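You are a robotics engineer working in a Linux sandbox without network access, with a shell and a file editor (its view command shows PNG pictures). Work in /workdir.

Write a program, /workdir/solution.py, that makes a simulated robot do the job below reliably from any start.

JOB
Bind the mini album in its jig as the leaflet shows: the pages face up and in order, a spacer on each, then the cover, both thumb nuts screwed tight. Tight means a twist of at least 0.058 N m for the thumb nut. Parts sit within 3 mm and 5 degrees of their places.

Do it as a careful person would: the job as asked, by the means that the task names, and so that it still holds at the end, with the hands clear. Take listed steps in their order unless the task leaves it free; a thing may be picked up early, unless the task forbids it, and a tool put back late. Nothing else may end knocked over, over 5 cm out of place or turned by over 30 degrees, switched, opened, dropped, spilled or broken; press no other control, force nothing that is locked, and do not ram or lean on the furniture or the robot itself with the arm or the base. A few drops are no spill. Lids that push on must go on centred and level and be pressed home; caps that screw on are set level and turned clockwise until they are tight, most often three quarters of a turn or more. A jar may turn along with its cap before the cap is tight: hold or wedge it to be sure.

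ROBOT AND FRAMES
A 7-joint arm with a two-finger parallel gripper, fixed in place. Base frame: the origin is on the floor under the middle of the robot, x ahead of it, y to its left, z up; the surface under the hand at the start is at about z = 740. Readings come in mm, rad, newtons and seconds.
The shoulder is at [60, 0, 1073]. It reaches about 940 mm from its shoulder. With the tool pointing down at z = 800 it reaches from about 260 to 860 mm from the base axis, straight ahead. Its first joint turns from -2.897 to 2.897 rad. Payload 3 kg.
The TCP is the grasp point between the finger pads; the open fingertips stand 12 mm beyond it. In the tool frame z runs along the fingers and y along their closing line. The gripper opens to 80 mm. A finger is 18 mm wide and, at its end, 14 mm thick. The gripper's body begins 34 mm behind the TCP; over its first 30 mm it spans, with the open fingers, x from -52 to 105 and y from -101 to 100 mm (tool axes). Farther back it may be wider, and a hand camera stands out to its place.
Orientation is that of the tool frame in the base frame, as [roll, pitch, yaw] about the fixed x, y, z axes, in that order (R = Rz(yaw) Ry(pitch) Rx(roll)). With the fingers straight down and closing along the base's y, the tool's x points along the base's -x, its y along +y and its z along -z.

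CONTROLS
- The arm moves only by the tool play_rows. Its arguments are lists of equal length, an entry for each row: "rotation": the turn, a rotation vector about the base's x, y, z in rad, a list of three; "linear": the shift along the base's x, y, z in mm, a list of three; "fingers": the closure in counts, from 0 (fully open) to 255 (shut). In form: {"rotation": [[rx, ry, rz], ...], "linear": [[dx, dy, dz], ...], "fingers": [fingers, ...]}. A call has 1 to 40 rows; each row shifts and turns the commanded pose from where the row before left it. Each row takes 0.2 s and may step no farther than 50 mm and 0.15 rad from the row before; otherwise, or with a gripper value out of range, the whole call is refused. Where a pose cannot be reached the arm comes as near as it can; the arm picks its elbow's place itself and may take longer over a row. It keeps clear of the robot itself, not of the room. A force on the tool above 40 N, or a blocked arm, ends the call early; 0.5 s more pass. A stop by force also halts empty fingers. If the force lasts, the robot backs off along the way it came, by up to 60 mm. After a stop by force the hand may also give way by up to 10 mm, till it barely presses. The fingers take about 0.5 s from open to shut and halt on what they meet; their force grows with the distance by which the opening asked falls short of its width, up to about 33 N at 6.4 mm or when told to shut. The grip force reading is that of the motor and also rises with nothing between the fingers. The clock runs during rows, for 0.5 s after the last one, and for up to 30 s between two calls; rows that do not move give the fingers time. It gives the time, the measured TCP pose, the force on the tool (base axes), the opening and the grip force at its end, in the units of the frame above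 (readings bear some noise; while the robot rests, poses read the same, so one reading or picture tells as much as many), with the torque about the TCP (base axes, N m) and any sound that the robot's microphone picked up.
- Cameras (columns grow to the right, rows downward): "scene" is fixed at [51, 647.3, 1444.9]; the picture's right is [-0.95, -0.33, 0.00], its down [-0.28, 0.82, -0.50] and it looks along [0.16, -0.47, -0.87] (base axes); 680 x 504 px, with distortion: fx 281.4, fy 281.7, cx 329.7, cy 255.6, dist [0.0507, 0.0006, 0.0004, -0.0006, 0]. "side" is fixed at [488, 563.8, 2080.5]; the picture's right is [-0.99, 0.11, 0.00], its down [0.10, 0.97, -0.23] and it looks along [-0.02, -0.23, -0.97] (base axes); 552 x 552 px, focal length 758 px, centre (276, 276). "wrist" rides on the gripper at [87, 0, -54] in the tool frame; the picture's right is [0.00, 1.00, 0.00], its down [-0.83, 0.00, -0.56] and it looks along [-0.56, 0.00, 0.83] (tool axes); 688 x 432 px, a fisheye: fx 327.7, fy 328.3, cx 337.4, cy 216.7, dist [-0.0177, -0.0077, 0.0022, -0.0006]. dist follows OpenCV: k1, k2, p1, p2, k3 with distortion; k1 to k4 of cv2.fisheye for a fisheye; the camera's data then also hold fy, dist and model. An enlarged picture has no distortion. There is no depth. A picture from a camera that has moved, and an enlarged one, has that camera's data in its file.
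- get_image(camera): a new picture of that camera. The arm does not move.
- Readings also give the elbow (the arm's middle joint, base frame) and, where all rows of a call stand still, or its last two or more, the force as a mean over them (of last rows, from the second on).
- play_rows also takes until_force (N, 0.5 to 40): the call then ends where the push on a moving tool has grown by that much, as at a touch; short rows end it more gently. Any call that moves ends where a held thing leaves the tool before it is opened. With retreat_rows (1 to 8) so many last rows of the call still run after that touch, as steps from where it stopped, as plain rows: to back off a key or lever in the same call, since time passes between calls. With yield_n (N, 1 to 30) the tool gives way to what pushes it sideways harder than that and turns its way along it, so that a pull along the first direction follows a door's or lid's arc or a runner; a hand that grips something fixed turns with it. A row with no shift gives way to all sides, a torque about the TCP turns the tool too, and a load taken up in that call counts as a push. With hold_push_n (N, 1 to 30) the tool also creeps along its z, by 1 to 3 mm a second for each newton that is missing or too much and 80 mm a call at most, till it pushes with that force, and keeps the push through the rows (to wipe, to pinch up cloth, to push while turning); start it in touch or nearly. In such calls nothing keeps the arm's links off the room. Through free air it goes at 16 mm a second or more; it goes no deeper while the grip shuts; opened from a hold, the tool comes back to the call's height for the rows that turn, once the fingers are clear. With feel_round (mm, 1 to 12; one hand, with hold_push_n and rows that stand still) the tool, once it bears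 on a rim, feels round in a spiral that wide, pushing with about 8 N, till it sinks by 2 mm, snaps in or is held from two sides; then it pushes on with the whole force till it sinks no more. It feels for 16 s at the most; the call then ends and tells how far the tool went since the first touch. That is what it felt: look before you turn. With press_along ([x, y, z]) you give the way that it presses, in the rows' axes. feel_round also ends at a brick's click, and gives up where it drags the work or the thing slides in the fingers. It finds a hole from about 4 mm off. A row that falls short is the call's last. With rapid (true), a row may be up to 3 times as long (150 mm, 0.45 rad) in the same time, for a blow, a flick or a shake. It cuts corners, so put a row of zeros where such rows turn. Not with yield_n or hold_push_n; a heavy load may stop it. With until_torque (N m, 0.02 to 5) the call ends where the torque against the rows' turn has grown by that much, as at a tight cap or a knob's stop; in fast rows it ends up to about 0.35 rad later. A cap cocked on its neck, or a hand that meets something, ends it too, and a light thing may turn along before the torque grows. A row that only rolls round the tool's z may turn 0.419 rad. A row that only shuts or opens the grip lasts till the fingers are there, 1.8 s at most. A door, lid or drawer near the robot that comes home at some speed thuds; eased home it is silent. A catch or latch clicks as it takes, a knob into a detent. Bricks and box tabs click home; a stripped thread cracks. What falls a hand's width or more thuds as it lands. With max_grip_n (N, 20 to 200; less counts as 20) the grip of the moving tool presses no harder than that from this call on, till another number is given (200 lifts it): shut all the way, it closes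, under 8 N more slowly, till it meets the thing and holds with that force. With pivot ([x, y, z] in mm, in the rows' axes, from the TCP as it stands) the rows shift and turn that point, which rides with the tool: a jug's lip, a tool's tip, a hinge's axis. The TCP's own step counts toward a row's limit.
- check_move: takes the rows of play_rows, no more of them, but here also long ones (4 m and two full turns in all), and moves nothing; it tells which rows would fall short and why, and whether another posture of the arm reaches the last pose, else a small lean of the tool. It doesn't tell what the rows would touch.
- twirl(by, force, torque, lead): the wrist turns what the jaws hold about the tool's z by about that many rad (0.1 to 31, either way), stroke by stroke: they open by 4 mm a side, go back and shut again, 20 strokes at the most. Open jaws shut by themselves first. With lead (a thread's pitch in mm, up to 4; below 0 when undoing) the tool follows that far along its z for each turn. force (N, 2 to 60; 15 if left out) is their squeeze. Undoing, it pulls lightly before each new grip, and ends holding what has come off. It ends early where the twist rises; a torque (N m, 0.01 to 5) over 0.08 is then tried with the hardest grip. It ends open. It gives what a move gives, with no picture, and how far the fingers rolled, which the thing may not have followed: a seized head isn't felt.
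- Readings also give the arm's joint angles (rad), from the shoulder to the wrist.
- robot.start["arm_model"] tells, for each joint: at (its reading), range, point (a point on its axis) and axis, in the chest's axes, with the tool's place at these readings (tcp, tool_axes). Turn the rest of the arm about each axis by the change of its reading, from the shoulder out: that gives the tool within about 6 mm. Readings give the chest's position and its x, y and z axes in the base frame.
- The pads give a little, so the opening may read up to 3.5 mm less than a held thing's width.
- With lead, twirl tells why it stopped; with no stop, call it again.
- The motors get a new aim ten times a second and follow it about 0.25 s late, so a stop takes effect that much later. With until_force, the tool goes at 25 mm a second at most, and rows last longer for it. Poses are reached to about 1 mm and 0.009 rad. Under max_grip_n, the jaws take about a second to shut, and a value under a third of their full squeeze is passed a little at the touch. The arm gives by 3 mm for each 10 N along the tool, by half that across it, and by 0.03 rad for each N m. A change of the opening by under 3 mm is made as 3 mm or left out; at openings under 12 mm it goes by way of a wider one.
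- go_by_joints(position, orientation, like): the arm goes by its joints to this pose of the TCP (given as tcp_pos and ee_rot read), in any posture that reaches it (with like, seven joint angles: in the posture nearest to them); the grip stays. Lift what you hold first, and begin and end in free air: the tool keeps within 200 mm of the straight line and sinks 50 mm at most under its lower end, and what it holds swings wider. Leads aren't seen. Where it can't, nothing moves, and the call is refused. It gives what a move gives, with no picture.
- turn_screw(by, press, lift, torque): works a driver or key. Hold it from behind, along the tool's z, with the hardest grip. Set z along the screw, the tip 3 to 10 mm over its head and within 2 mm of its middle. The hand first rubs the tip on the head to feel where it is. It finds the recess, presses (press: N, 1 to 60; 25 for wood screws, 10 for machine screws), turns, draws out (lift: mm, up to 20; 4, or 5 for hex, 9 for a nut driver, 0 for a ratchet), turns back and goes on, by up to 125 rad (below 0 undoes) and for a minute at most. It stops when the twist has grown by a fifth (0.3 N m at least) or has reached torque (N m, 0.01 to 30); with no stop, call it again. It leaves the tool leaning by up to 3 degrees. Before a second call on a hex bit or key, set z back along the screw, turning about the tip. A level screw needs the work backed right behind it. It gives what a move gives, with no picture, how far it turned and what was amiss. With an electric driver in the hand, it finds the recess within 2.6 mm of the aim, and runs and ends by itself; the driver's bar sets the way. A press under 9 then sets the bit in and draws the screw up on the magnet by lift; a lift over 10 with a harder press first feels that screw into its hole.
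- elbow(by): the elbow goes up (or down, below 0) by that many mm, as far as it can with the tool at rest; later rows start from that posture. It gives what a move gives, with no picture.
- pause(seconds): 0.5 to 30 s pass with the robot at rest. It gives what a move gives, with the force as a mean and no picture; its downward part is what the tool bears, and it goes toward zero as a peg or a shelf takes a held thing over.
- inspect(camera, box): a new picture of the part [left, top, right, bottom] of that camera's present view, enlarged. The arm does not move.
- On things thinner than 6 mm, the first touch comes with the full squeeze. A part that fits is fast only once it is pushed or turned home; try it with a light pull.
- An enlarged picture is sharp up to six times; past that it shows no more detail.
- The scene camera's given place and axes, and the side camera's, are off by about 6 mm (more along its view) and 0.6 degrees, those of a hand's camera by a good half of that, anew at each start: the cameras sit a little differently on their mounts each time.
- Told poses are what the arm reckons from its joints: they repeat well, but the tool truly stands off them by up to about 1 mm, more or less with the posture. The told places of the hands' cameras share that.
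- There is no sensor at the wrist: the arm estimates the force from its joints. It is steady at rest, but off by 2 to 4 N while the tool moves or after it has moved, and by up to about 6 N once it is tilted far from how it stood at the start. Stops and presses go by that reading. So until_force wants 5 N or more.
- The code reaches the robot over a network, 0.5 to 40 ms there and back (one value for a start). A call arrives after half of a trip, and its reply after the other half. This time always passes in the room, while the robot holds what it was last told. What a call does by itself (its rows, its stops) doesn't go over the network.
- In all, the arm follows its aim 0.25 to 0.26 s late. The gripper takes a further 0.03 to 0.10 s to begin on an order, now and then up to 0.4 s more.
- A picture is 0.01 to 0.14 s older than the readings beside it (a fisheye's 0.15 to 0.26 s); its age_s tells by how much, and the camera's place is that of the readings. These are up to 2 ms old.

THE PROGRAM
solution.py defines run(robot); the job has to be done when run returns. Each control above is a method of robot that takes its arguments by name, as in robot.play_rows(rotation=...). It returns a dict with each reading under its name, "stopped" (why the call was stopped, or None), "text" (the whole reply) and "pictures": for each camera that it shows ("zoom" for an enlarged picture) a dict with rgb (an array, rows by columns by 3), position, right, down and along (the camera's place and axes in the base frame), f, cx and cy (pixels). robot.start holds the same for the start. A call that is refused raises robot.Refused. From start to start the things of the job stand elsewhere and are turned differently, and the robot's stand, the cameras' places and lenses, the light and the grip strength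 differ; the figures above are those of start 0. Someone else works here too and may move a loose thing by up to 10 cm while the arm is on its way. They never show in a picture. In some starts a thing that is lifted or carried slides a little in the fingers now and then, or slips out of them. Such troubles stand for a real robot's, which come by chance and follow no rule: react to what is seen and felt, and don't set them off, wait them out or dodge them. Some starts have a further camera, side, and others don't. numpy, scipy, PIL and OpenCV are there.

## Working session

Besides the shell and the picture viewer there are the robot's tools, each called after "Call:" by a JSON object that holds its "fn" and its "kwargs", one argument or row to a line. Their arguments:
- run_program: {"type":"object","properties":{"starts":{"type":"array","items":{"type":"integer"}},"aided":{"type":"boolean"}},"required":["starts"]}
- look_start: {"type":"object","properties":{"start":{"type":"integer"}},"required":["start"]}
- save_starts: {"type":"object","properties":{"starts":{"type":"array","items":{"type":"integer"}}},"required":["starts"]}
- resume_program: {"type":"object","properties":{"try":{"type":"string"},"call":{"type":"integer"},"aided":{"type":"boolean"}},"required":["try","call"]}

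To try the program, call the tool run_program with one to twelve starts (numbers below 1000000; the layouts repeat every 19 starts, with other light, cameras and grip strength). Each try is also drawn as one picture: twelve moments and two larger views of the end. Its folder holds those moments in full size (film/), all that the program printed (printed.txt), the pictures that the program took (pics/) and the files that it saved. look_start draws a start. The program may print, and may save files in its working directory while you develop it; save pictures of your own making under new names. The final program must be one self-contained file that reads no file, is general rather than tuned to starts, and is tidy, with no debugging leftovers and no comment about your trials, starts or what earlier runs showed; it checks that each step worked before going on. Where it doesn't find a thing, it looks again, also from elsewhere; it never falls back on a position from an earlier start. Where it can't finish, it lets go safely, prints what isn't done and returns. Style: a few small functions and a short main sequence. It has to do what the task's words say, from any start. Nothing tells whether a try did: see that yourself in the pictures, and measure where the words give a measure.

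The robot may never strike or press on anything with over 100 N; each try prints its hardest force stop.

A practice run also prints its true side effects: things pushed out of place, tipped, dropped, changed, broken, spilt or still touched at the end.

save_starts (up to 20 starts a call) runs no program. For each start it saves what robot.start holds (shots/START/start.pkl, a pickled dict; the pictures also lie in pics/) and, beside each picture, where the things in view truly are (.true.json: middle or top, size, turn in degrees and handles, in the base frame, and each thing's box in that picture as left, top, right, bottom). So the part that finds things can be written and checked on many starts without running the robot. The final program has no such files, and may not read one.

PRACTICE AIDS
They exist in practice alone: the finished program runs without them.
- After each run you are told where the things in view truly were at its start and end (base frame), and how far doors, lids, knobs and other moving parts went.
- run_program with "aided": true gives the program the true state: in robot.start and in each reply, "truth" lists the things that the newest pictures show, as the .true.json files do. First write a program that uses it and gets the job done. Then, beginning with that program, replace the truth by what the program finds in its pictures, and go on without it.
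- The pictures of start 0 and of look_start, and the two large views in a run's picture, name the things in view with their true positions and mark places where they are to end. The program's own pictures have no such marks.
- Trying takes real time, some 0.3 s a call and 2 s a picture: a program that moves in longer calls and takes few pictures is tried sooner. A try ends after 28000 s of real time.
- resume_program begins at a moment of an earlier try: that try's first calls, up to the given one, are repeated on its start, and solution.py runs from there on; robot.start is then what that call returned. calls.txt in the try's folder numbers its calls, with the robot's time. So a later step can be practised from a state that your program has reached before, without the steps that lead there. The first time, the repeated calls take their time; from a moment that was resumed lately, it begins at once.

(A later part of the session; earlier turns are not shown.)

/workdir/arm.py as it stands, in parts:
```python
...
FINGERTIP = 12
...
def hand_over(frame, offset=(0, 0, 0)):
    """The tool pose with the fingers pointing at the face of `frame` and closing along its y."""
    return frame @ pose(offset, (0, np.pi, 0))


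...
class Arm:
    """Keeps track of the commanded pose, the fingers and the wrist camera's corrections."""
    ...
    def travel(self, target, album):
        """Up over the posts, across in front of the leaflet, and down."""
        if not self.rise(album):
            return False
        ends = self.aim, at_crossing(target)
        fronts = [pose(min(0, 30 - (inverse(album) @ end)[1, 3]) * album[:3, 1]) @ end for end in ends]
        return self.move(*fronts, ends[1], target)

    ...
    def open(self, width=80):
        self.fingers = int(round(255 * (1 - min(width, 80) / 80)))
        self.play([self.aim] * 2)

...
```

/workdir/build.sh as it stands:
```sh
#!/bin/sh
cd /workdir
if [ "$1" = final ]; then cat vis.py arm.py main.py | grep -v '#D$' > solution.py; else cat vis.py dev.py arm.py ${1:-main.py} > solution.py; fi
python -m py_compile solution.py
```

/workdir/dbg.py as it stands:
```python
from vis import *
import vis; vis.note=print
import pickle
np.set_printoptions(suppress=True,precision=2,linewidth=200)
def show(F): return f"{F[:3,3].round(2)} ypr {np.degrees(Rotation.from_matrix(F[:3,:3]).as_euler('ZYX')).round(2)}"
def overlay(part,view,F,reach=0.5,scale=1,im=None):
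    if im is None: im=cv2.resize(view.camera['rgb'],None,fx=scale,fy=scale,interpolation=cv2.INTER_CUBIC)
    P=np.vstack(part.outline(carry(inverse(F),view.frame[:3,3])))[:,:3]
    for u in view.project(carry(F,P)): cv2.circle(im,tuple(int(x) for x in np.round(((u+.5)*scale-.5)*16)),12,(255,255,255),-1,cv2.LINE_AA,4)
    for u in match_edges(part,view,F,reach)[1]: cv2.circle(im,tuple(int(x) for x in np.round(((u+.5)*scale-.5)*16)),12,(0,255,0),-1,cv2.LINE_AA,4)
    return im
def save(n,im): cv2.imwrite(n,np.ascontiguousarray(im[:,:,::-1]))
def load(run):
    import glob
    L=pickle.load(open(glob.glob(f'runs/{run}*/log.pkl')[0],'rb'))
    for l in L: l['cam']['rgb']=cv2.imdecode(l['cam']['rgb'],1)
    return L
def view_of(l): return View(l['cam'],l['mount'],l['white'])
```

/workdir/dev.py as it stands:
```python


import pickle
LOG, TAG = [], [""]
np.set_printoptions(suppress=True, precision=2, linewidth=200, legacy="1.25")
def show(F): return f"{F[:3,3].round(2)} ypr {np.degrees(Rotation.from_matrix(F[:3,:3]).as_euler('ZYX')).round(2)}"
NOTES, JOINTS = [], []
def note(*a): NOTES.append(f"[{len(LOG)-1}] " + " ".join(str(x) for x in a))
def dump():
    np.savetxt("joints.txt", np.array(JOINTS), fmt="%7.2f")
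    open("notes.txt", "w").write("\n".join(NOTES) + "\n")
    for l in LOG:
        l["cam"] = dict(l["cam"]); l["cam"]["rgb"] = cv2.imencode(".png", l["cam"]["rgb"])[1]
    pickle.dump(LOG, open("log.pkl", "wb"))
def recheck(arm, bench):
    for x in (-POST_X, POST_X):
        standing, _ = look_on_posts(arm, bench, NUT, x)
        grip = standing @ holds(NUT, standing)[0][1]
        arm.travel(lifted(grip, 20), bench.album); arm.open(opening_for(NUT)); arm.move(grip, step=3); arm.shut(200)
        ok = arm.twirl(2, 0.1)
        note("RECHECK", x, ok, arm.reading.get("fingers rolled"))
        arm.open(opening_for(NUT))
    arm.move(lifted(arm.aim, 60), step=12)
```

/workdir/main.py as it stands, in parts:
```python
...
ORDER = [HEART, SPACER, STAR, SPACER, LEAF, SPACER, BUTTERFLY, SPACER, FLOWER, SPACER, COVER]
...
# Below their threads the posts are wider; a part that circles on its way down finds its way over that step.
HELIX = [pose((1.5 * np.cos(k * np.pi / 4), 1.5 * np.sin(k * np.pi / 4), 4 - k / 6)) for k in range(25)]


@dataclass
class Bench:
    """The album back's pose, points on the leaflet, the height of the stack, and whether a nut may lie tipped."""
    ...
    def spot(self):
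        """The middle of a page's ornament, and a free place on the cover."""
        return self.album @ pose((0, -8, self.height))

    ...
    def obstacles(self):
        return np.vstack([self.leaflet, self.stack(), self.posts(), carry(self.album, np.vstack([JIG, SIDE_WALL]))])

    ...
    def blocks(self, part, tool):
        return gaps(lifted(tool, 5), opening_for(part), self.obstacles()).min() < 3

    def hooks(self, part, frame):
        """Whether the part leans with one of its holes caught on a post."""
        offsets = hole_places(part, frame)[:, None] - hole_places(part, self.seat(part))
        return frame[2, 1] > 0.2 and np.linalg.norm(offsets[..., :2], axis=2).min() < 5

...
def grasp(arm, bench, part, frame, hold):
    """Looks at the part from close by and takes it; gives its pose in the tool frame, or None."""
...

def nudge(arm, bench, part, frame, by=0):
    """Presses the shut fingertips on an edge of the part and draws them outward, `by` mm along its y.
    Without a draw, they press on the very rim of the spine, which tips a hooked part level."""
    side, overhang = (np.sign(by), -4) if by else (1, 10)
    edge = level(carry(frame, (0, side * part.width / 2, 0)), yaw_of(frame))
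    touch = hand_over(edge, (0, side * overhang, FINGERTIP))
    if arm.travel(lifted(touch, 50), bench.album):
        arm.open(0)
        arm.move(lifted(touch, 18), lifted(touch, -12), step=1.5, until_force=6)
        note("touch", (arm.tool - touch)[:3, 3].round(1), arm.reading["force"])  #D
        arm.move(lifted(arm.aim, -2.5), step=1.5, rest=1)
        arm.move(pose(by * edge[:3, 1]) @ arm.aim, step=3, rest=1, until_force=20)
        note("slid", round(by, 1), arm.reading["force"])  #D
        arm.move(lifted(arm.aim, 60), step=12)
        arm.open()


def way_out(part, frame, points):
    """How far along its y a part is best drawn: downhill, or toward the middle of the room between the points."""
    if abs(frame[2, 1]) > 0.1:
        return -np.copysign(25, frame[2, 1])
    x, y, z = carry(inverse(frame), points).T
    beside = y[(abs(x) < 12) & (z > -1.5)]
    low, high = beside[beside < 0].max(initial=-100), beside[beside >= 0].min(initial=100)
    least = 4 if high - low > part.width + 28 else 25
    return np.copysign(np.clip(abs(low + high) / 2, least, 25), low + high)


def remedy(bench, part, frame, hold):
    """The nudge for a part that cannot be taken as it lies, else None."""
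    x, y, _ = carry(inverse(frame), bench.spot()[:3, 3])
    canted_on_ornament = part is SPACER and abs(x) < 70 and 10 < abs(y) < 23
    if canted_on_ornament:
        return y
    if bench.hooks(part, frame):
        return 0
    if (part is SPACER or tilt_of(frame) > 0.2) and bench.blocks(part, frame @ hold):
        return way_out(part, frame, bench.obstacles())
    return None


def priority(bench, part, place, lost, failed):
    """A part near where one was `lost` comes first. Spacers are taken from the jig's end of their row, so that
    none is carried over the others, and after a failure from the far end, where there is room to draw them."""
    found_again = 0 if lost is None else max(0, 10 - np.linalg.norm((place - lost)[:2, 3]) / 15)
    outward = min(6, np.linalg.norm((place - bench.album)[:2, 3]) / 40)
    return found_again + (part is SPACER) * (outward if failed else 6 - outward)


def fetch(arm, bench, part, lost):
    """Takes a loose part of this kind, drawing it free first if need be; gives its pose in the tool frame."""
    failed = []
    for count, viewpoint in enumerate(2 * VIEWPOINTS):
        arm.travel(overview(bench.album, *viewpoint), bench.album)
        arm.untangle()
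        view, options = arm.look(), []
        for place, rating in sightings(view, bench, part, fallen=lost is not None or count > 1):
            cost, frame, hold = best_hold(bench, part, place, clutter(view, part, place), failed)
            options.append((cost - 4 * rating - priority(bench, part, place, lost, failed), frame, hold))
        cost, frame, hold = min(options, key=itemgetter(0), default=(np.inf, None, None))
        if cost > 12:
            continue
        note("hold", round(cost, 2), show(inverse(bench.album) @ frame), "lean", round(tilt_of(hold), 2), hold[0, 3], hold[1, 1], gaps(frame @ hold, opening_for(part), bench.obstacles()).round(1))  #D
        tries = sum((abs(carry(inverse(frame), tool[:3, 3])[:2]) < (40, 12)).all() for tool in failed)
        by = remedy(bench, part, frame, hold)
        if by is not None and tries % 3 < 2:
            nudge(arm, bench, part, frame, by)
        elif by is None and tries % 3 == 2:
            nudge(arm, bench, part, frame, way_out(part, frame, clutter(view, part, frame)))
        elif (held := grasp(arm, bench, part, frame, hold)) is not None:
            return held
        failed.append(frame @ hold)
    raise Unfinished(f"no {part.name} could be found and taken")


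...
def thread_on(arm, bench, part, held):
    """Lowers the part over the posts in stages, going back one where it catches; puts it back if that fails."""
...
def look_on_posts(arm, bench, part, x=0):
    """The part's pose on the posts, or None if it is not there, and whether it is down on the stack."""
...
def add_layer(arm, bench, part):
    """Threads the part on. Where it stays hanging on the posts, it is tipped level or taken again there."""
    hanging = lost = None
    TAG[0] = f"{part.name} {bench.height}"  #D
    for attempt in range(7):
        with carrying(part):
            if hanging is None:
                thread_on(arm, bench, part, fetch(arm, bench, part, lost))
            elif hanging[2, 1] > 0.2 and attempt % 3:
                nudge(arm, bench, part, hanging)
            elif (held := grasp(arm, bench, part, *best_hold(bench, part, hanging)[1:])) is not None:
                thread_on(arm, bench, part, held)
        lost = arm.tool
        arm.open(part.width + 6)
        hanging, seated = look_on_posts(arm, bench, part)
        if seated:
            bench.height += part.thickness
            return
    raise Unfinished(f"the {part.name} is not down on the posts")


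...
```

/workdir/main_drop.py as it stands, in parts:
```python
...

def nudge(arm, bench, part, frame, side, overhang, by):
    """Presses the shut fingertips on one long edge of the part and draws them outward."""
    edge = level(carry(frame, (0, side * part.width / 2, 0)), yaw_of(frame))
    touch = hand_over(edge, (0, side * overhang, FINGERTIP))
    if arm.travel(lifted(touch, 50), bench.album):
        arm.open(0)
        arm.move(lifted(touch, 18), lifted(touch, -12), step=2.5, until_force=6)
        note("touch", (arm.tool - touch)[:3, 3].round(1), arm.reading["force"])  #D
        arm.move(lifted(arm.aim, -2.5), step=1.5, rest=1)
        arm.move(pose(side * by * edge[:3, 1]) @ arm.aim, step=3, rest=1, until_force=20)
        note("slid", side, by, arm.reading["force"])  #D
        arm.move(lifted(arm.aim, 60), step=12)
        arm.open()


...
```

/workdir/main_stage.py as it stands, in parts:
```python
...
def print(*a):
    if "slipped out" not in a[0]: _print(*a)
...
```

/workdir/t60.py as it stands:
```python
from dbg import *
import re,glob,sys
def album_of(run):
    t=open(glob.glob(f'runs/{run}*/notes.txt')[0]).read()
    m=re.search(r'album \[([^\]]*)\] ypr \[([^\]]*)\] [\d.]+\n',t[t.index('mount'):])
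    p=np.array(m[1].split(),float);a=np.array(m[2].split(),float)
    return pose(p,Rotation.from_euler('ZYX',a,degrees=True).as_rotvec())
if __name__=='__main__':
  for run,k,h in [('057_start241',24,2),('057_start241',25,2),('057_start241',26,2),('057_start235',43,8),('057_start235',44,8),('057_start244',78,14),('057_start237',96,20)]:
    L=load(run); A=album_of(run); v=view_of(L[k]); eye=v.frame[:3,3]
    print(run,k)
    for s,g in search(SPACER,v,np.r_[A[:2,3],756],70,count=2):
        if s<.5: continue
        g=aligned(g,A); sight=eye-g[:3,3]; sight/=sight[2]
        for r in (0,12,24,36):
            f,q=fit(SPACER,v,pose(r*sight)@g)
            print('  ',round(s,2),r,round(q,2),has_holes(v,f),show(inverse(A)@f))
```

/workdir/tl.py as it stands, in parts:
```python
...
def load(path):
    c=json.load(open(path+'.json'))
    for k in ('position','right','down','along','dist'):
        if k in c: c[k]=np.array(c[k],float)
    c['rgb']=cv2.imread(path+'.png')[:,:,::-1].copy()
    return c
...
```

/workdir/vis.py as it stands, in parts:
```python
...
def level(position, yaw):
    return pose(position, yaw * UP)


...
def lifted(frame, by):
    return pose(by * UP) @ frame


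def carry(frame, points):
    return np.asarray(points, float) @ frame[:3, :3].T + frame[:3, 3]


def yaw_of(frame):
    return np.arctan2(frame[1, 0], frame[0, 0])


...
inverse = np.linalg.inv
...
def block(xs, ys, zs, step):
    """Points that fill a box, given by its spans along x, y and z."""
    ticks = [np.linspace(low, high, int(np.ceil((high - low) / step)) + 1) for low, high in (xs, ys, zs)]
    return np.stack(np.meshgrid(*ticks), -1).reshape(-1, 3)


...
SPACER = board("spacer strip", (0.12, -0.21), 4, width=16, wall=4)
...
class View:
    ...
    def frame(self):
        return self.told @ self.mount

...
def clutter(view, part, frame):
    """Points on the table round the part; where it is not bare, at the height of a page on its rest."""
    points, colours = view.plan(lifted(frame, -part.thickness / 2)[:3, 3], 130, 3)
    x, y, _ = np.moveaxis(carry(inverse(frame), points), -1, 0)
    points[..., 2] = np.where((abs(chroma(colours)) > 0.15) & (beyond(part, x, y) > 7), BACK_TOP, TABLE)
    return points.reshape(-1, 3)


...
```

View /workdir/v/a.png

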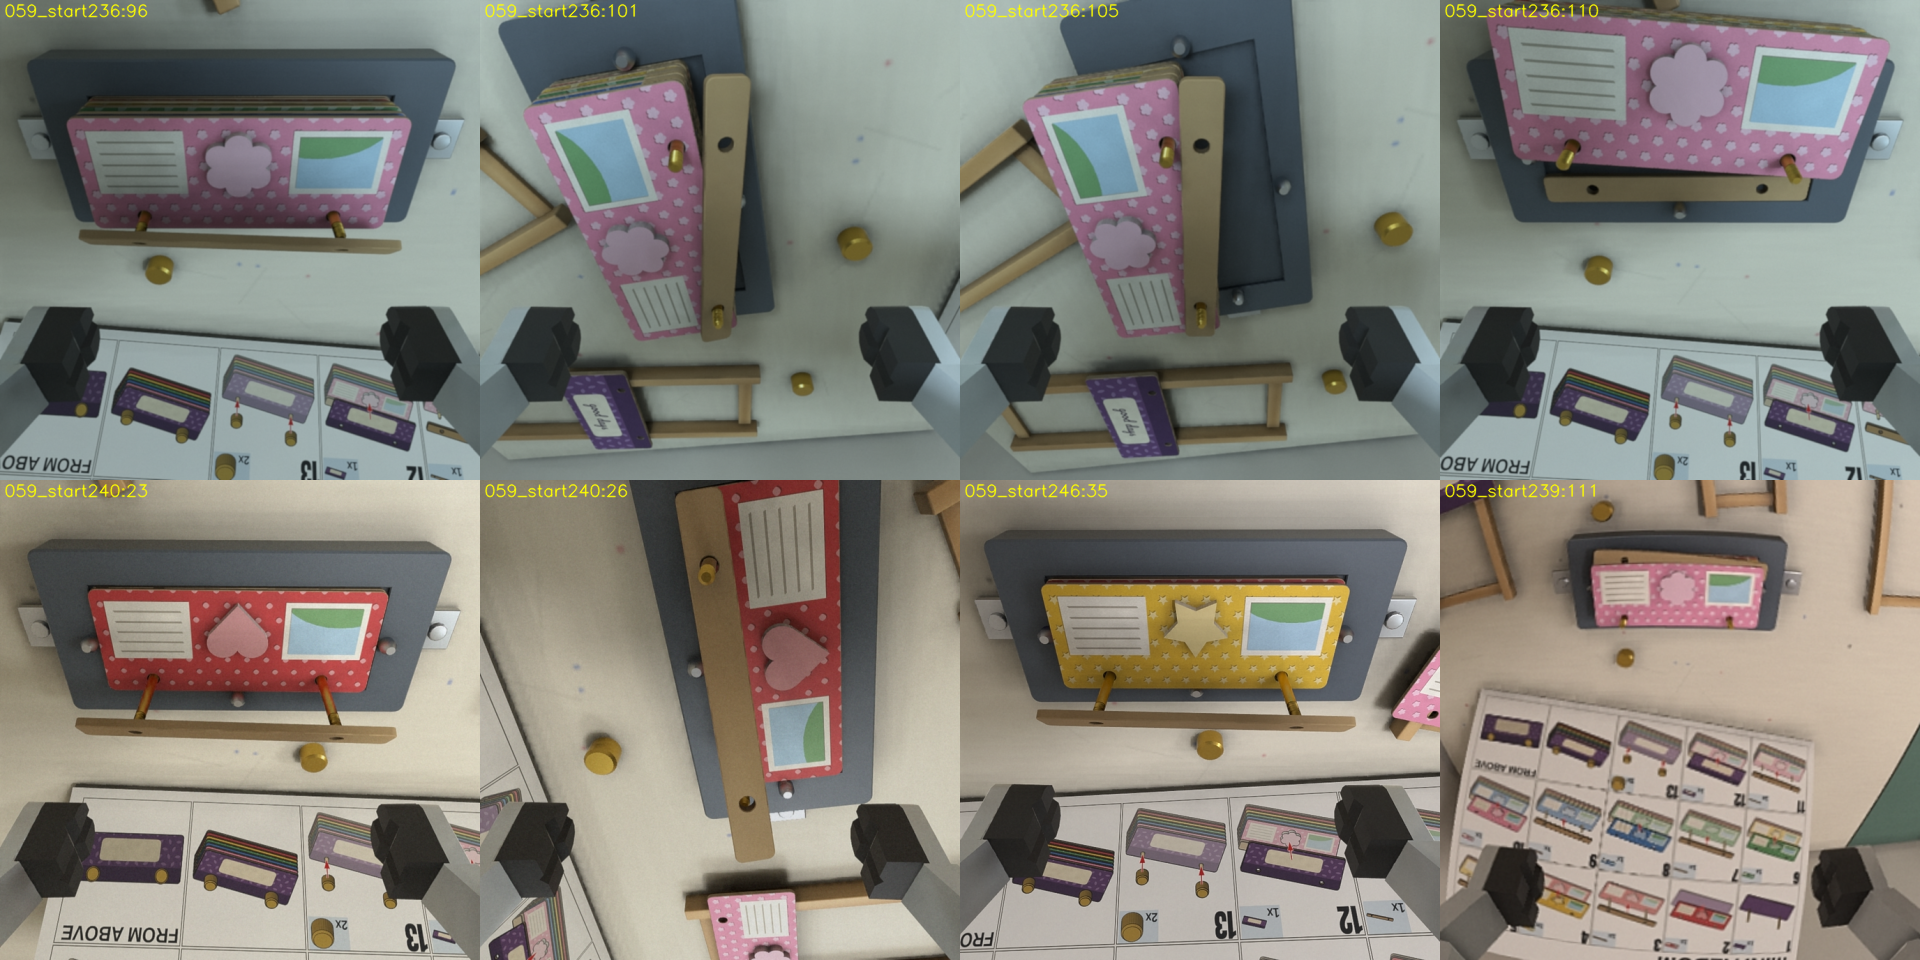

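```bash
cd /workdir && python - <<'E'
import re
t=open('main.py').read()
def sub(a,b):
    global t
    assert t.count(a)==1,a; t=t.replace(a,b)
i=t.index('def nudge('); j=t.index('    if arm.travel(lifted(touch, 50)')
t=t[:i]+'''def nudge(arm, bench, part, frame, side, overhang, by):
    """Presses the shut fingertips on the part's edge on this side and draws them `by` mm along its y."""
    edge = level(carry(frame, (0, side * part.width / 2, 0)), yaw_of(frame))
    touch = hand_over(edge, (0, side * overhang, FINGERTIP))
'''+t[j:]
sub("step=3, rest=1, until_force=20)","step=2, rest=1, until_force=16)")
i=t.index('def way_out('); j=t.index('def priority(')
t=t[:i]+'''def way_out(part, frame, points):
    """How far along its y a part is drawn to bring it toward the middle of the room between the points."""
    x, y, z = carry(inverse(frame), points).T
    beside = y[(abs(x) < 12) & (z > -1.5)]
    low, high = beside[beside < 0].max(initial=-100), beside[beside >= 0].min(initial=100)
    least = 4 if high - low > part.width + 28 else 25
    return np.copysign(np.clip(abs(low + high) / 2, least, 25), low + high)


def remedies(bench, part, frame, blocked, others):
    """What to try in turn on a part: a nudge, or None to take it. The part may hang on a post, lean on something,
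    lie on a page's ornament, where it cants unless it is near the middle, or lie level elsewhere."""
    x, y, z = carry(inverse(frame), bench.spot()[:3, 3])
    slope = frame[2, 1]
    if bench.hooks(part, frame):
        return [TIP_LEVEL, None] if slope > 0.2 else [None]
    if abs(slope) > 0.1:
        uphill = np.sign(slope)
        at_foot, at_top = (-uphill, -4, -25 * uphill), (uphill, -12, -30 * uphill)
        return [at_foot, at_top, None] if blocked else [None, at_top, at_foot]
    if part is SPACER and abs(x) < 70 and abs(y) < 23 and z < 0:
        return [(np.sign(y), -4, y) if abs(y) > 10 else None]
    by = way_out(part, frame, bench.obstacles() if blocked else others)
    draw = np.sign(by), -4, by
    return [draw, draw, None] if blocked and part is SPACER else [None, None, draw]


'''+t[j:]
i=t.index('        by = remedy('); j=t.index('        elif (held := grasp(arm, bench, part, frame, hold))')
t=t[:i]+'''        steps = remedies(bench, part, frame, bench.blocks(part, frame @ hold), clutter(view, part, frame))
        if stroke := steps[tries % len(steps)]:
            nudge(arm, bench, part, frame, *stroke)
'''+t[j:]
sub('''        """Whether the part leans with one of its holes caught on a post."""''','''        """Whether one of the part's holes is caught on a post."""''')
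sub("return frame[2, 1] > 0.2 and np.linalg.norm(offsets[..., :2], axis=2).min() < 5","return np.linalg.norm(offsets[..., :2], axis=2).min() < 5")
sub("nudge(arm, bench, part, hanging)","nudge(arm, bench, part, hanging, *TIP_LEVEL)")
sub('''for k in range(25)]
''','''for k in range(25)]
# A page that hangs askew on the posts' tips is tipped level by a touch on the very rim of its spine.
TIP_LEVEL = (1, 10, 0)
''')
open('main.py','w').write(t)
E
cat > mkres.py <<'E'
# builds a resume program: python mkres.py RUN_startN HEIGHT_INDEX ...
import sys,glob
from t60 import *
out=open('main.py').read()+'\n\nSTATES = [\n'
for a in sys.argv[1:]:
    run,k=a.split(':'); L=load(run); A=album_of(run)
    out+=f'({A.round(5).tolist()}, {L[-1]["mount"].round(6).tolist()}, {L[-1]["white"].tolist()}, {k}),\n'
out+=''']
def run(robot):
    arm = Arm(robot)
    album, mount, white, k = STATES[WHICH]
    arm.mount, arm.white = np.array(mount), np.array(white)
    album = np.array(album)
    bench = Bench(album, carry(album, block((-200, 200), (200, 200), (0, 200), 20)), sum(p.thickness for p in ORDER[:k]))
    note("STAGED", ORDER[k].name, "resumed")
    try:
        thread_on(arm, bench, ORDER[k], fetch(arm, bench, ORDER[k], album))
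        print(look_on_posts(arm, bench, ORDER[k]) if arm.open(ORDER[k].width + 6) else look_on_posts(arm, bench, ORDER[k])[1])
    except Unfinished as t:
        print(t)
    finally:
        dump()
WHICH = 0
'''
open('main_r.py','w').write(out)
E
for r in 059_start246 058_start244 059_start243; do echo $r; grep -E 'PLACED' runs/$r/notes.txt | tail -1 | awk '{print $NF}'; done; awk 'NR<4' runs/059_start246/calls.txt | cut -c1-100
```

```text
059_start246
389.1
058_start244
234.3
059_start243
458.0
1 3.8 s play_rows
2 3.8 s get_image
3 6.3 s play_rows
```

```bash
cd /workdir && awk '$2<=389.2' runs/059_start246/calls.txt | tail -1; awk '$2<=234.4' runs/058_start244/calls.txt | tail -1; awk '$2<=458.1' runs/059_start243/calls.txt | tail -1
sed -i 's/STATES\[WHICH\]/min(STATES, key=lambda s: np.linalg.norm((np.array(s[0]) - arm.tool)[:2, 3]))/' mkres.py; python mkres.py 059_start246:4 058_start244:2 059_start243:4 && ./build.sh main_r.py
```

```text
219 389.1 s inspect
118 234.3 s inspect
224 458.0 s inspect
```

Call:
{"fn": "resume_program", "kwargs": {
  "try": "059_start246",
  "call": 219,
  "aided": true
}}

```text
start 246: the program ran to its end; ended at 560 s after 75 calls; force stops 0; side effects: none; picture: runs/060_start246/film.png
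truly, at the start (base frame, mm): heart page middle [382.0, 455.0, 755.0], turned -56.0 degrees; spacer strip middle [421.0, 144.0, 754.0], turned -41.0 degrees; star page middle [590.0, 36.0, 755.0], turned -53.0 degrees; spacer strip middle [444.0, 170.0, 754.0], turned -41.0 degrees; leaf page middle [306.0, 407.0, 755.0], turned -59.0 degrees; spacer strip middle [466.0, 195.0, 754.0], turned -41.0 degrees; butterfly page middle [729.0, 151.0, 755.0], turned -47.0 degrees; spacer strip middle [489.0, 221.0, 754.0], turned -41.0 degrees; flower page middle [458.0, 502.0, 755.0], turned -60.0 degrees; spacer strip middle [511.0, 246.0, 754.0], turned -41.0 degrees; album cover middle [660.0, 93.0, 753.0], turned -49.0 degrees; thumb nut middle [619.0, 402.0, 746.0], turned 36.0 degrees; thumb nut middle [782.0, 210.0, 746.0], turned -19.0 degrees; spacer rest middle [466.0, 195.0, 746.0], turned -41.0 degrees; page rest middle [660.0, 93.0, 746.0], turned -50.0 degrees
truly, at the end (base frame, mm): heart page middle [560.0, 329.0, 762.0], turned -45.0 degrees; spacer strip middle [405.0, 117.0, 754.0], turned -38.0 degrees; star page middle [560.0, 329.0, 768.0], turned -45.0 degrees; spacer strip middle [574.0, 344.0, 769.0], turned -45.0 degrees; leaf page middle [559.0, 330.0, 774.0], turned -45.0 degrees; spacer strip middle [448.0, 173.0, 754.0], turned -38.0 degrees; butterfly page middle [729.0, 151.0, 755.0], turned -47.0 degrees; spacer strip middle [615.0, 379.0, 742.0], turned -42.0 degrees; flower page middle [458.0, 502.0, 755.0], turned -60.0 degrees; spacer strip middle [574.0, 344.0, 763.0], turned -45.0 degrees; album cover middle [660.0, 93.0, 753.0], turned -49.0 degrees; thumb nut middle [619.0, 402.0, 746.0], turned 36.0 degrees; thumb nut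 middle [782.0, 210.0, 746.0], turned -19.0 degrees; album back middle [559.0, 329.0, 778.0], turned -45.0 degrees; spacer rest middle [446.0, 169.0, 746.0], turned -37.0 degrees; leaflet middle [735.0, 491.0, 873.0], turned -41.0 degrees
True
```

Call:
{"fn": "resume_program", "kwargs": {
  "try": "058_start244",
  "call": 118,
  "aided": true
}}

```text
start 244: the program ran to its end; ended at 403 s after 74 calls; force stops 0; side effects: none; picture: runs/061_start244/film.png
truly, at the start (base frame, mm): heart page middle [445.0, 432.0, 755.0], turned -27.0 degrees; spacer strip middle [471.0, 156.0, 754.0], turned -34.0 degrees; star page middle [620.0, 52.0, 755.0], turned -53.0 degrees; spacer strip middle [490.0, 185.0, 754.0], turned -34.0 degrees; leaf page middle [401.0, 354.0, 755.0], turned -30.0 degrees; spacer strip middle [509.0, 213.0, 754.0], turned -34.0 degrees; butterfly page middle [758.0, 167.0, 755.0], turned -47.0 degrees; spacer strip middle [528.0, 241.0, 754.0], turned -34.0 degrees; flower page middle [488.0, 511.0, 755.0], turned -31.0 degrees; spacer strip middle [546.0, 270.0, 754.0], turned -34.0 degrees; album cover middle [689.0, 110.0, 753.0], turned -49.0 degrees; thumb nut middle [636.0, 457.0, 746.0], turned 44.0 degrees; thumb nut middle [734.0, 384.0, 746.0], turned 55.0 degrees; page rest middle [445.0, 432.0, 746.0], turned -29.0 degrees
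truly, at the end (base frame, mm): heart page middle [630.0, 329.0, 762.0], turned -45.0 degrees; spacer strip middle [448.0, 138.0, 754.0], turned -34.0 degrees; star page middle [630.0, 329.0, 768.0], turned -45.0 degrees; spacer strip middle [467.0, 166.0, 754.0], turned -34.0 degrees; leaf page middle [401.0, 354.0, 755.0], turned -30.0 degrees; spacer strip middle [486.0, 194.0, 754.0], turned -34.0 degrees; butterfly page middle [758.0, 167.0, 755.0], turned -47.0 degrees; spacer strip middle [644.0, 344.0, 763.0], turned -45.0 degrees; flower page middle [488.0, 511.0, 755.0], turned -31.0 degrees; spacer strip middle [572.0, 289.0, 742.0], turned -37.0 degrees; album cover middle [689.0, 110.0, 753.0], turned -49.0 degrees; thumb nut middle [636.0, 457.0, 746.0], turned 44.0 degrees; thumb nut middle [734.0, 384.0, 746.0], turned 55.0 degrees; album back middle [630.0, 329.0, 778.0], turned -45.0 degrees; spacer rest middle [485.0, 194.0, 746.0], turned -34.0 degrees; page rest middle [445.0, 432.0, 746.0], turned -29.0 degrees
True
```

Call:
{"fn": "resume_program", "kwargs": {
  "try": "059_start243",
  "call": 224,
  "aided": true
}}

```text
start 243: the program ran to its end; ended at 504 s after 24 calls; force stops 0; side effects: none; picture: runs/062_start243/film.png
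truly, at the start (base frame, mm): heart page middle [383.0, -209.0, 755.0], turned -139.0 degrees; spacer strip middle [174.0, -274.0, 754.0], turned -127.0 degrees; star page middle [10.0, -488.0, 755.0], turned -141.0 degrees; spacer strip middle [202.0, -295.0, 754.0], turned -127.0 degrees; leaf page middle [326.0, -140.0, 755.0], turned -142.0 degrees; spacer strip middle [229.0, -315.0, 754.0], turned -127.0 degrees; butterfly page middle [131.0, -621.0, 755.0], turned -135.0 degrees; spacer strip middle [256.0, -336.0, 754.0], turned -127.0 degrees; flower page middle [440.0, -279.0, 755.0], turned -143.0 degrees; spacer strip middle [283.0, -357.0, 754.0], turned -127.0 degrees; album cover middle [71.0, -554.0, 753.0], turned -137.0 degrees; thumb nut middle [307.0, -540.0, 746.0], turned -48.0 degrees; thumb nut middle [106.0, -351.0, 746.0], turned 149.0 degrees; page rest middle [71.0, -554.0, 746.0], turned -138.0 degrees; spacer rest middle [229.0, -315.0, 746.0], turned -127.0 degrees; album back middle [293.0, -453.0, 778.0], turned -135.0 degrees
truly, at the end (base frame, mm): heart page middle [294.0, -453.0, 762.0], turned -135.0 degrees; spacer strip middle [175.0, -274.0, 754.0], turned -127.0 degrees; star page middle [294.0, -453.0, 768.0], turned -135.0 degrees; spacer strip middle [202.0, -295.0, 754.0], turned -127.0 degrees; leaf page middle [294.0, -453.0, 774.0], turned -135.0 degrees; spacer strip middle [229.0, -315.0, 754.0], turned -127.0 degrees; butterfly page middle [131.0, -621.0, 755.0], turned -135.0 degrees; spacer strip middle [309.0, -468.0, 763.0], turned -136.0 degrees; flower page middle [440.0, -279.0, 755.0], turned -143.0 degrees; spacer strip middle [308.0, -468.0, 769.0], turned -135.0 degrees; album cover middle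 [71.0, -554.0, 753.0], turned -137.0 degrees; thumb nut middle [307.0, -540.0, 746.0], turned -48.0 degrees; thumb nut middle [106.0, -351.0, 746.0], turned 149.0 degrees; album back middle [294.0, -453.0, 778.0], turned -135.0 degrees; spacer rest middle [229.0, -316.0, 746.0], turned -127.0 degrees; leaflet middle [479.0, -628.0, 873.0], turned -127.0 degrees
True
```

```bash
cd /workdir && python ep.py 06 0
```

```text
== 060_start246 1 True
  leaf page resumed | 0:(-62,-57,-3;2,0,27) g-1 G11 F67 | 2:(-63,-56,-3;2,0,27) g-1 t-8 s-30 | 3:(-64,-78,-7;-2,0,0) g-7 G16 F67 | 5:(-65,-76,-16;-1,0,0) g-5 G16 F66 | 7:(-63,-78,-8;-2,0,0) g-6 t2 s-25 | 8:(-61,-100,-6;-7,-6,-1) g5 G1.... P14(0,0,0;-0)
== 061_start244 1 True
  star page resumed | 0:(49,-56,-2;-4,2,25) g4 G8 F67 | 2:(49,-57,-3;-4,2,25) g3 t-5 s-30 | 3:(48,-80,-8;-3,6,-2) g-5 G17 F67 | 5:(48,-79,-15;-4,0,0) g-6 G18 F67 | 7:(48,-80,-9;-3,6,-2) g-5 t4 s-25 | 8:(47,-104,-4;-4,0,0) g11 G0.... P14(0,0,0;-0)
== 062_start243 1 True
  leaf page resumed | 0:(-27,-42,6;-5,2,20) g2 G0.... P6(0,0,0;-0)
```

```bash
cd /workdir && (cat main.py stage2.py; echo "SEED = 2") > main_stage.py; ./build.sh main_stage.py; cp main.py main_v063.py; cp vis.py vis_v063.py; cp arm.py arm_v063.py; echo ok
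```

```text
ok
```

Call:
{"fn": "run_program", "kwargs": {
  "starts": [228,229,230,231,232,233],
  "aided": true
}}

```text
start 228: the program ran to its end; ended at 828 s after 415 calls; force stops 0; side effects: none; picture: runs/063_start228/film.png
truly, at the start (base frame, mm): heart page middle [331.0, 414.0, 755.0], turned -29.0 degrees; spacer strip middle [408.0, 176.0, 754.0], turned -37.0 degrees; star page middle [570.0, 105.0, 755.0], turned -64.0 degrees; spacer strip middle [428.0, 204.0, 754.0], turned -37.0 degrees; leaf page middle [285.0, 337.0, 755.0], turned -32.0 degrees; spacer strip middle [449.0, 231.0, 754.0], turned -37.0 degrees; butterfly page middle [726.0, 193.0, 755.0], turned -58.0 degrees; spacer strip middle [469.0, 258.0, 754.0], turned -37.0 degrees; flower page middle [377.0, 491.0, 755.0], turned -33.0 degrees; spacer strip middle [489.0, 285.0, 754.0], turned -37.0 degrees; album cover middle [648.0, 149.0, 753.0], turned -60.0 degrees; thumb nut middle [436.0, 554.0, 746.0], turned 18.0 degrees; thumb nut middle [597.0, 430.0, 746.0], turned 108.0 degrees
truly, at the end (base frame, mm): heart page middle [559.0, 328.0, 762.0], turned -45.0 degrees; spacer strip middle [574.0, 343.0, 780.0], turned -45.0 degrees; star page middle [559.0, 328.0, 768.0], turned -45.0 degrees; spacer strip middle [574.0, 343.0, 769.0], turned -45.0 degrees; leaf page middle [559.0, 329.0, 773.0], turned -45.0 degrees; spacer strip middle [574.0, 343.0, 774.0], turned -45.0 degrees; butterfly page middle [559.0, 328.0, 779.0], turned -45.0 degrees; spacer strip middle [574.0, 343.0, 763.0], turned -45.0 degrees; flower page middle [559.0, 329.0, 785.0], turned -45.0 degrees; spacer strip middle [633.0, 404.0, 742.0], turned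 -39.0 degrees; album cover middle [648.0, 149.0, 753.0], turned -60.0 degrees; thumb nut middle [436.0, 554.0, 746.0], turned 18.0 degrees; thumb nut middle [609.0, 445.0, 746.0], turned 105.0 degrees; page rest middle [648.0, 149.0, 746.0], turned -61.0 degrees; album back middle [559.0, 328.0, 778.0], turned -45.0 degrees; spacer rest middle [449.0, 231.0, 746.0], turned -37.0 degrees
Stopped: no spacer strip could be found and taken

start 229: the program ran to its end; ended at 1786 s after 838 calls; force stops 0; side effects: none; picture: runs/063_start229/film.png
truly, at the start (base frame, mm): heart page middle [358.0, 368.0, 755.0], turned -47.0 degrees; spacer strip middle [434.0, 168.0, 754.0], turned -43.0 degrees; star page middle [607.0, 46.0, 755.0], turned -50.0 degrees; spacer strip middle [457.0, 193.0, 754.0], turned -43.0 degrees; leaf page middle [290.0, 309.0, 755.0], turned -50.0 degrees; spacer strip middle [480.0, 218.0, 754.0], turned -43.0 degrees; butterfly page middle [739.0, 168.0, 755.0], turned -44.0 degrees; spacer strip middle [504.0, 243.0, 754.0], turned -43.0 degrees; flower page middle [425.0, 428.0, 755.0], turned -51.0 degrees; spacer strip middle [527.0, 268.0, 754.0], turned -43.0 degrees; album cover middle [673.0, 107.0, 753.0], turned -46.0 degrees; thumb nut middle [482.0, 518.0, 746.0], turned -86.0 degrees; thumb nut middle [589.0, 406.0, 746.0], turned -87.0 degrees; spacer rest middle [480.0, 218.0, 746.0], turned -43.0 degrees; page rest middle [358.0, 368.0, 746.0], turned -49.0 degrees; album back middle [595.0, 293.0, 778.0], turned -45.0 degrees
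truly, at the end (base frame, mm): heart page middle [595.0, 293.0, 762.0], turned -45.0 degrees; spacer strip middle [610.0, 308.0, 774.0], turned -45.0 degrees; star page middle [595.0, 293.0, 768.0], turned -45.0 degrees; spacer strip middle [610.0, 308.0, 780.0], turned -45.0 degrees; leaf page middle [595.0, 293.0, 773.0], turned -45.0 degrees; spacer strip middle [610.0, 308.0, 769.0], turned -45.0 degrees; butterfly page middle [595.0, 293.0, 779.0], turned -45.0 degrees; spacer strip middle [609.0, 308.0, 763.0], turned -45.0 degrees; flower page middle [595.0, 293.0, 785.0], turned -45.0 degrees; spacer strip middle [610.0, 308.0, 786.0], turned -45.0 degrees; album cover middle [595.0, 293.0, 790.0], turned -45.0 degrees; thumb nut middle [482.0, 518.0, 746.0], turned -86.0 degrees; thumb nut middle [589.0, 406.0, 746.0], turned -87.0 degrees; album back middle [595.0, 293.0, 778.0], turned -45.0 degrees; spacer rest middle [481.0, 219.0, 746.0], turned -43.0 degrees; page rest middle [673.0, 107.0, 746.0], turned -47.0 degrees
all layers on

start 230: the program ran to its end; ended at 786 s after 407 calls; force stops 0; side effects: none; picture: runs/063_start230/film.png
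truly, at the start (base frame, mm): heart page middle [262.0, 381.0, 755.0], turned -42.0 degrees; spacer strip middle [362.0, 169.0, 754.0], turned -41.0 degrees; star page middle [532.0, 13.0, 755.0], turned -54.0 degrees; spacer strip middle [384.0, 194.0, 754.0], turned -41.0 degrees; leaf page middle [199.0, 316.0, 755.0], turned -45.0 degrees; spacer strip middle [407.0, 220.0, 754.0], turned -41.0 degrees; butterfly page middle [672.0, 125.0, 755.0], turned -48.0 degrees; spacer strip middle [429.0, 245.0, 754.0], turned -41.0 degrees; flower page middle [324.0, 445.0, 755.0], turned -46.0 degrees; spacer strip middle [451.0, 271.0, 754.0], turned -41.0 degrees; album cover middle [602.0, 69.0, 753.0], turned -50.0 degrees; thumb nut middle [648.0, 286.0, 746.0], turned 63.0 degrees; thumb nut middle [497.0, 160.0, 746.0], turned 32.0 degrees; page rest middle [602.0, 69.0, 746.0], turned -51.0 degrees; spacer rest middle [407.0, 220.0, 746.0], turned -41.0 degrees; album back middle [524.0, 293.0, 778.0], turned -45.0 degrees
truly, at the end (base frame, mm): heart page middle [525.0, 294.0, 762.0], turned -45.0 degrees; spacer strip middle [539.0, 308.0, 780.0], turned -45.0 degrees; star page middle [525.0, 293.0, 768.0], turned -45.0 degrees; spacer strip middle [539.0, 308.0, 774.0], turned -45.0 degrees; leaf page middle [525.0, 293.0, 773.0], turned -45.0 degrees; spacer strip middle [539.0, 308.0, 769.0], turned -45.0 degrees; butterfly page middle [525.0, 294.0, 779.0], turned -45.0 degrees; spacer strip middle [539.0, 308.0, 763.0], turned -45.0 degrees; flower page middle [525.0, 293.0, 785.0], turned -45.0 degrees; spacer strip middle [539.0, 308.0, 786.0], turned -45.0 degrees; album cover middle [525.0, 293.0, 790.0], turned -45.0 degrees; thumb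 nut middle [648.0, 286.0, 746.0], turned 63.0 degrees; thumb nut middle [497.0, 160.0, 746.0], turned 32.0 degrees; album back middle [525.0, 293.0, 778.0], turned -45.0 degrees; spacer rest middle [406.0, 220.0, 746.0], turned -41.0 degrees; page rest middle [602.0, 69.0, 746.0], turned -51.0 degrees
all layers on

start 231: the program ran to its end; ended at 1054 s after 512 calls; force stops 0; side effects: none; picture: runs/063_start231/film.png
truly, at the start (base frame, mm): heart page middle [-13.0, 483.0, 755.0], turned 13.0 degrees; spacer strip middle [180.0, 317.0, 754.0], turned -17.0 degrees; star page middle [410.0, 399.0, 755.0], turned -12.0 degrees; spacer strip middle [190.0, 350.0, 754.0], turned -17.0 degrees; leaf page middle [3.0, 395.0, 755.0], turned 10.0 degrees; spacer strip middle [200.0, 382.0, 754.0], turned -17.0 degrees; butterfly page middle [439.0, 577.0, 755.0], turned -6.0 degrees; spacer strip middle [209.0, 415.0, 754.0], turned -17.0 degrees; flower page middle [-30.0, 572.0, 755.0], turned 9.0 degrees; spacer strip middle [219.0, 448.0, 754.0], turned -17.0 degrees; album cover middle [425.0, 488.0, 753.0], turned -8.0 degrees; thumb nut middle [105.0, 447.0, 746.0], turned 7.0 degrees; thumb nut middle [230.0, 587.0, 746.0], turned -69.0 degrees; spacer rest middle [200.0, 382.0, 746.0], turned -17.0 degrees; album back middle [213.0, 528.0, 778.0], turned 0.0 degrees; page rest middle [-13.0, 483.0, 746.0], turned 11.0 degrees
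truly, at the end (base frame, mm): heart page middle [213.0, 528.0, 762.0], turned 0.0 degrees; spacer strip middle [213.0, 549.0, 784.0], turned 0.0 degrees; star page middle [214.0, 529.0, 768.0], turned 0.0 degrees; spacer strip middle [212.0, 539.0, 783.0], turned 0.0 degrees; leaf page middle [214.0, 529.0, 774.0], turned 0.0 degrees; spacer strip middle [214.0, 549.0, 774.0], turned 0.0 degrees; butterfly page middle [214.0, 529.0, 779.0], turned 0.0 degrees; spacer strip middle [213.0, 549.0, 763.0], turned 0.0 degrees; flower page middle [-30.0, 572.0, 755.0], turned 9.0 degrees; spacer strip middle [214.0, 549.0, 769.0], turned 0.0 degrees; album cover middle [425.0, 488.0, 753.0], turned -8.0 degrees; thumb nut middle [105.0, 447.0, 746.0], turned 7.0 degrees; thumb nut middle [230.0, 587.0, 746.0], turned -69.0 degrees; album back middle [213.0, 528.0, 778.0], turned 0.0 degrees; leaflet middle [178.0, 758.0, 873.0], turned 4.0 degrees; spacer rest middle [196.0, 361.0, 746.0], turned -17.0 degrees
Stopped: the spacer strip is not down on the posts

start 232: the program ran to its end; ended at 959 s after 464 calls; force stops 0; side effects: none; picture: runs/063_start232/film.png
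truly, at the start (base frame, mm): heart page middle [333.0, 427.0, 755.0], turned -39.0 degrees; spacer strip middle [375.0, 146.0, 754.0], turned -26.0 degrees; star page middle [584.0, 44.0, 755.0], turned -57.0 degrees; spacer strip middle [390.0, 177.0, 754.0], turned -26.0 degrees; leaf page middle [275.0, 359.0, 755.0], turned -42.0 degrees; spacer strip middle [405.0, 207.0, 754.0], turned -26.0 degrees; butterfly page middle [729.0, 151.0, 755.0], turned -51.0 degrees; spacer strip middle [420.0, 238.0, 754.0], turned -26.0 degrees; flower page middle [392.0, 495.0, 755.0], turned -43.0 degrees; spacer strip middle [435.0, 268.0, 754.0], turned -26.0 degrees; album cover middle [656.0, 98.0, 753.0], turned -53.0 degrees; thumb nut middle [656.0, 275.0, 746.0], turned -68.0 degrees; thumb nut middle [500.0, 120.0, 746.0], turned 55.0 degrees; page rest middle [656.0, 98.0, 746.0], turned -54.0 degrees; spacer rest middle [405.0, 207.0, 746.0], turned -26.0 degrees; album back middle [524.0, 293.0, 778.0], turned -45.0 degrees
truly, at the end (base frame, mm): heart page middle [524.0, 293.0, 762.0], turned -45.0 degrees; spacer strip middle [538.0, 308.0, 780.0], turned -45.0 degrees; star page middle [524.0, 293.0, 768.0], turned -45.0 degrees; spacer strip middle [539.0, 307.0, 763.0], turned -45.0 degrees; leaf page middle [524.0, 293.0, 773.0], turned -45.0 degrees; spacer strip middle [539.0, 308.0, 774.0], turned -45.0 degrees; butterfly page middle [524.0, 292.0, 779.0], turned -45.0 degrees; spacer strip middle [585.0, 356.0, 742.0], turned -43.0 degrees; flower page middle [524.0, 293.0, 785.0], turned -45.0 degrees; spacer strip middle [539.0, 307.0, 769.0], turned -45.0 degrees; album cover middle [657.0, 97.0, 753.0], turned -53.0 degrees; thumb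 nut middle [656.0, 275.0, 746.0], turned -68.0 degrees; thumb nut middle [500.0, 120.0, 746.0], turned 55.0 degrees; album back middle [524.0, 293.0, 778.0], turned -45.0 degrees; leaflet middle [766.0, 445.0, 873.0], turned -34.0 degrees; spacer rest middle [405.0, 207.0, 746.0], turned -26.0 degrees
Stopped: no spacer strip could be found and taken

start 233: the program ran to its end; ended at 1070 s after 535 calls; force stops 1, the hardest at 40 N; side effects: none; picture: runs/063_start233/film.png
truly, at the start (base frame, mm): heart page middle [218.0, 456.0, 755.0], turned -44.0 degrees; spacer strip middle [319.0, 201.0, 754.0], turned -32.0 degrees; star page middle [496.0, 78.0, 755.0], turned -43.0 degrees; spacer strip middle [337.0, 230.0, 754.0], turned -32.0 degrees; leaf page middle [154.0, 393.0, 755.0], turned -47.0 degrees; spacer strip middle [355.0, 259.0, 754.0], turned -32.0 degrees; butterfly page middle [612.0, 216.0, 755.0], turned -37.0 degrees; spacer strip middle [373.0, 287.0, 754.0], turned -32.0 degrees; flower page middle [283.0, 519.0, 755.0], turned -48.0 degrees; spacer strip middle [392.0, 316.0, 754.0], turned -32.0 degrees; album cover middle [554.0, 147.0, 753.0], turned -39.0 degrees; thumb nut middle [455.0, 451.0, 746.0], turned -90.0 degrees; thumb nut middle [540.0, 373.0, 746.0], turned -166.0 degrees; page rest middle [218.0, 456.0, 746.0], turned -46.0 degrees; pine tree card middle [74.0, 892.0, 791.0], turned -45.0 degrees
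truly, at the end (base frame, mm): heart page middle [453.0, 365.0, 763.0], turned -46.0 degrees; spacer strip middle [468.0, 379.0, 788.0], turned -46.0 degrees; star page middle [453.0, 364.0, 769.0], turned -46.0 degrees; spacer strip middle [468.0, 379.0, 777.0], turned -46.0 degrees; leaf page middle [453.0, 365.0, 775.0], turned -46.0 degrees; spacer strip middle [468.0, 379.0, 771.0], turned -46.0 degrees; butterfly page middle [453.0, 364.0, 780.0], turned -46.0 degrees; spacer strip middle [468.0, 379.0, 765.0], turned -46.0 degrees; flower page middle [453.0, 364.0, 786.0], turned -46.0 degrees; spacer strip middle [468.0, 379.0, 782.0], turned -46.0 degrees; album cover middle [453.0, 364.0, 791.0], turned -46.0 degrees; thumb nut middle [455.0, 451.0, 746.0], turned -90.0 degrees; thumb nut middle [540.0, 373.0, 746.0], turned -166.0 degrees; album back middle [453.0, 364.0, 779.0], turned -46.0 degrees; spacer rest middle [317.0, 217.0, 746.0], turned -34.0 degrees; leaflet middle [585.0, 586.0, 873.0], turned -34.0 degrees
all layers on
```

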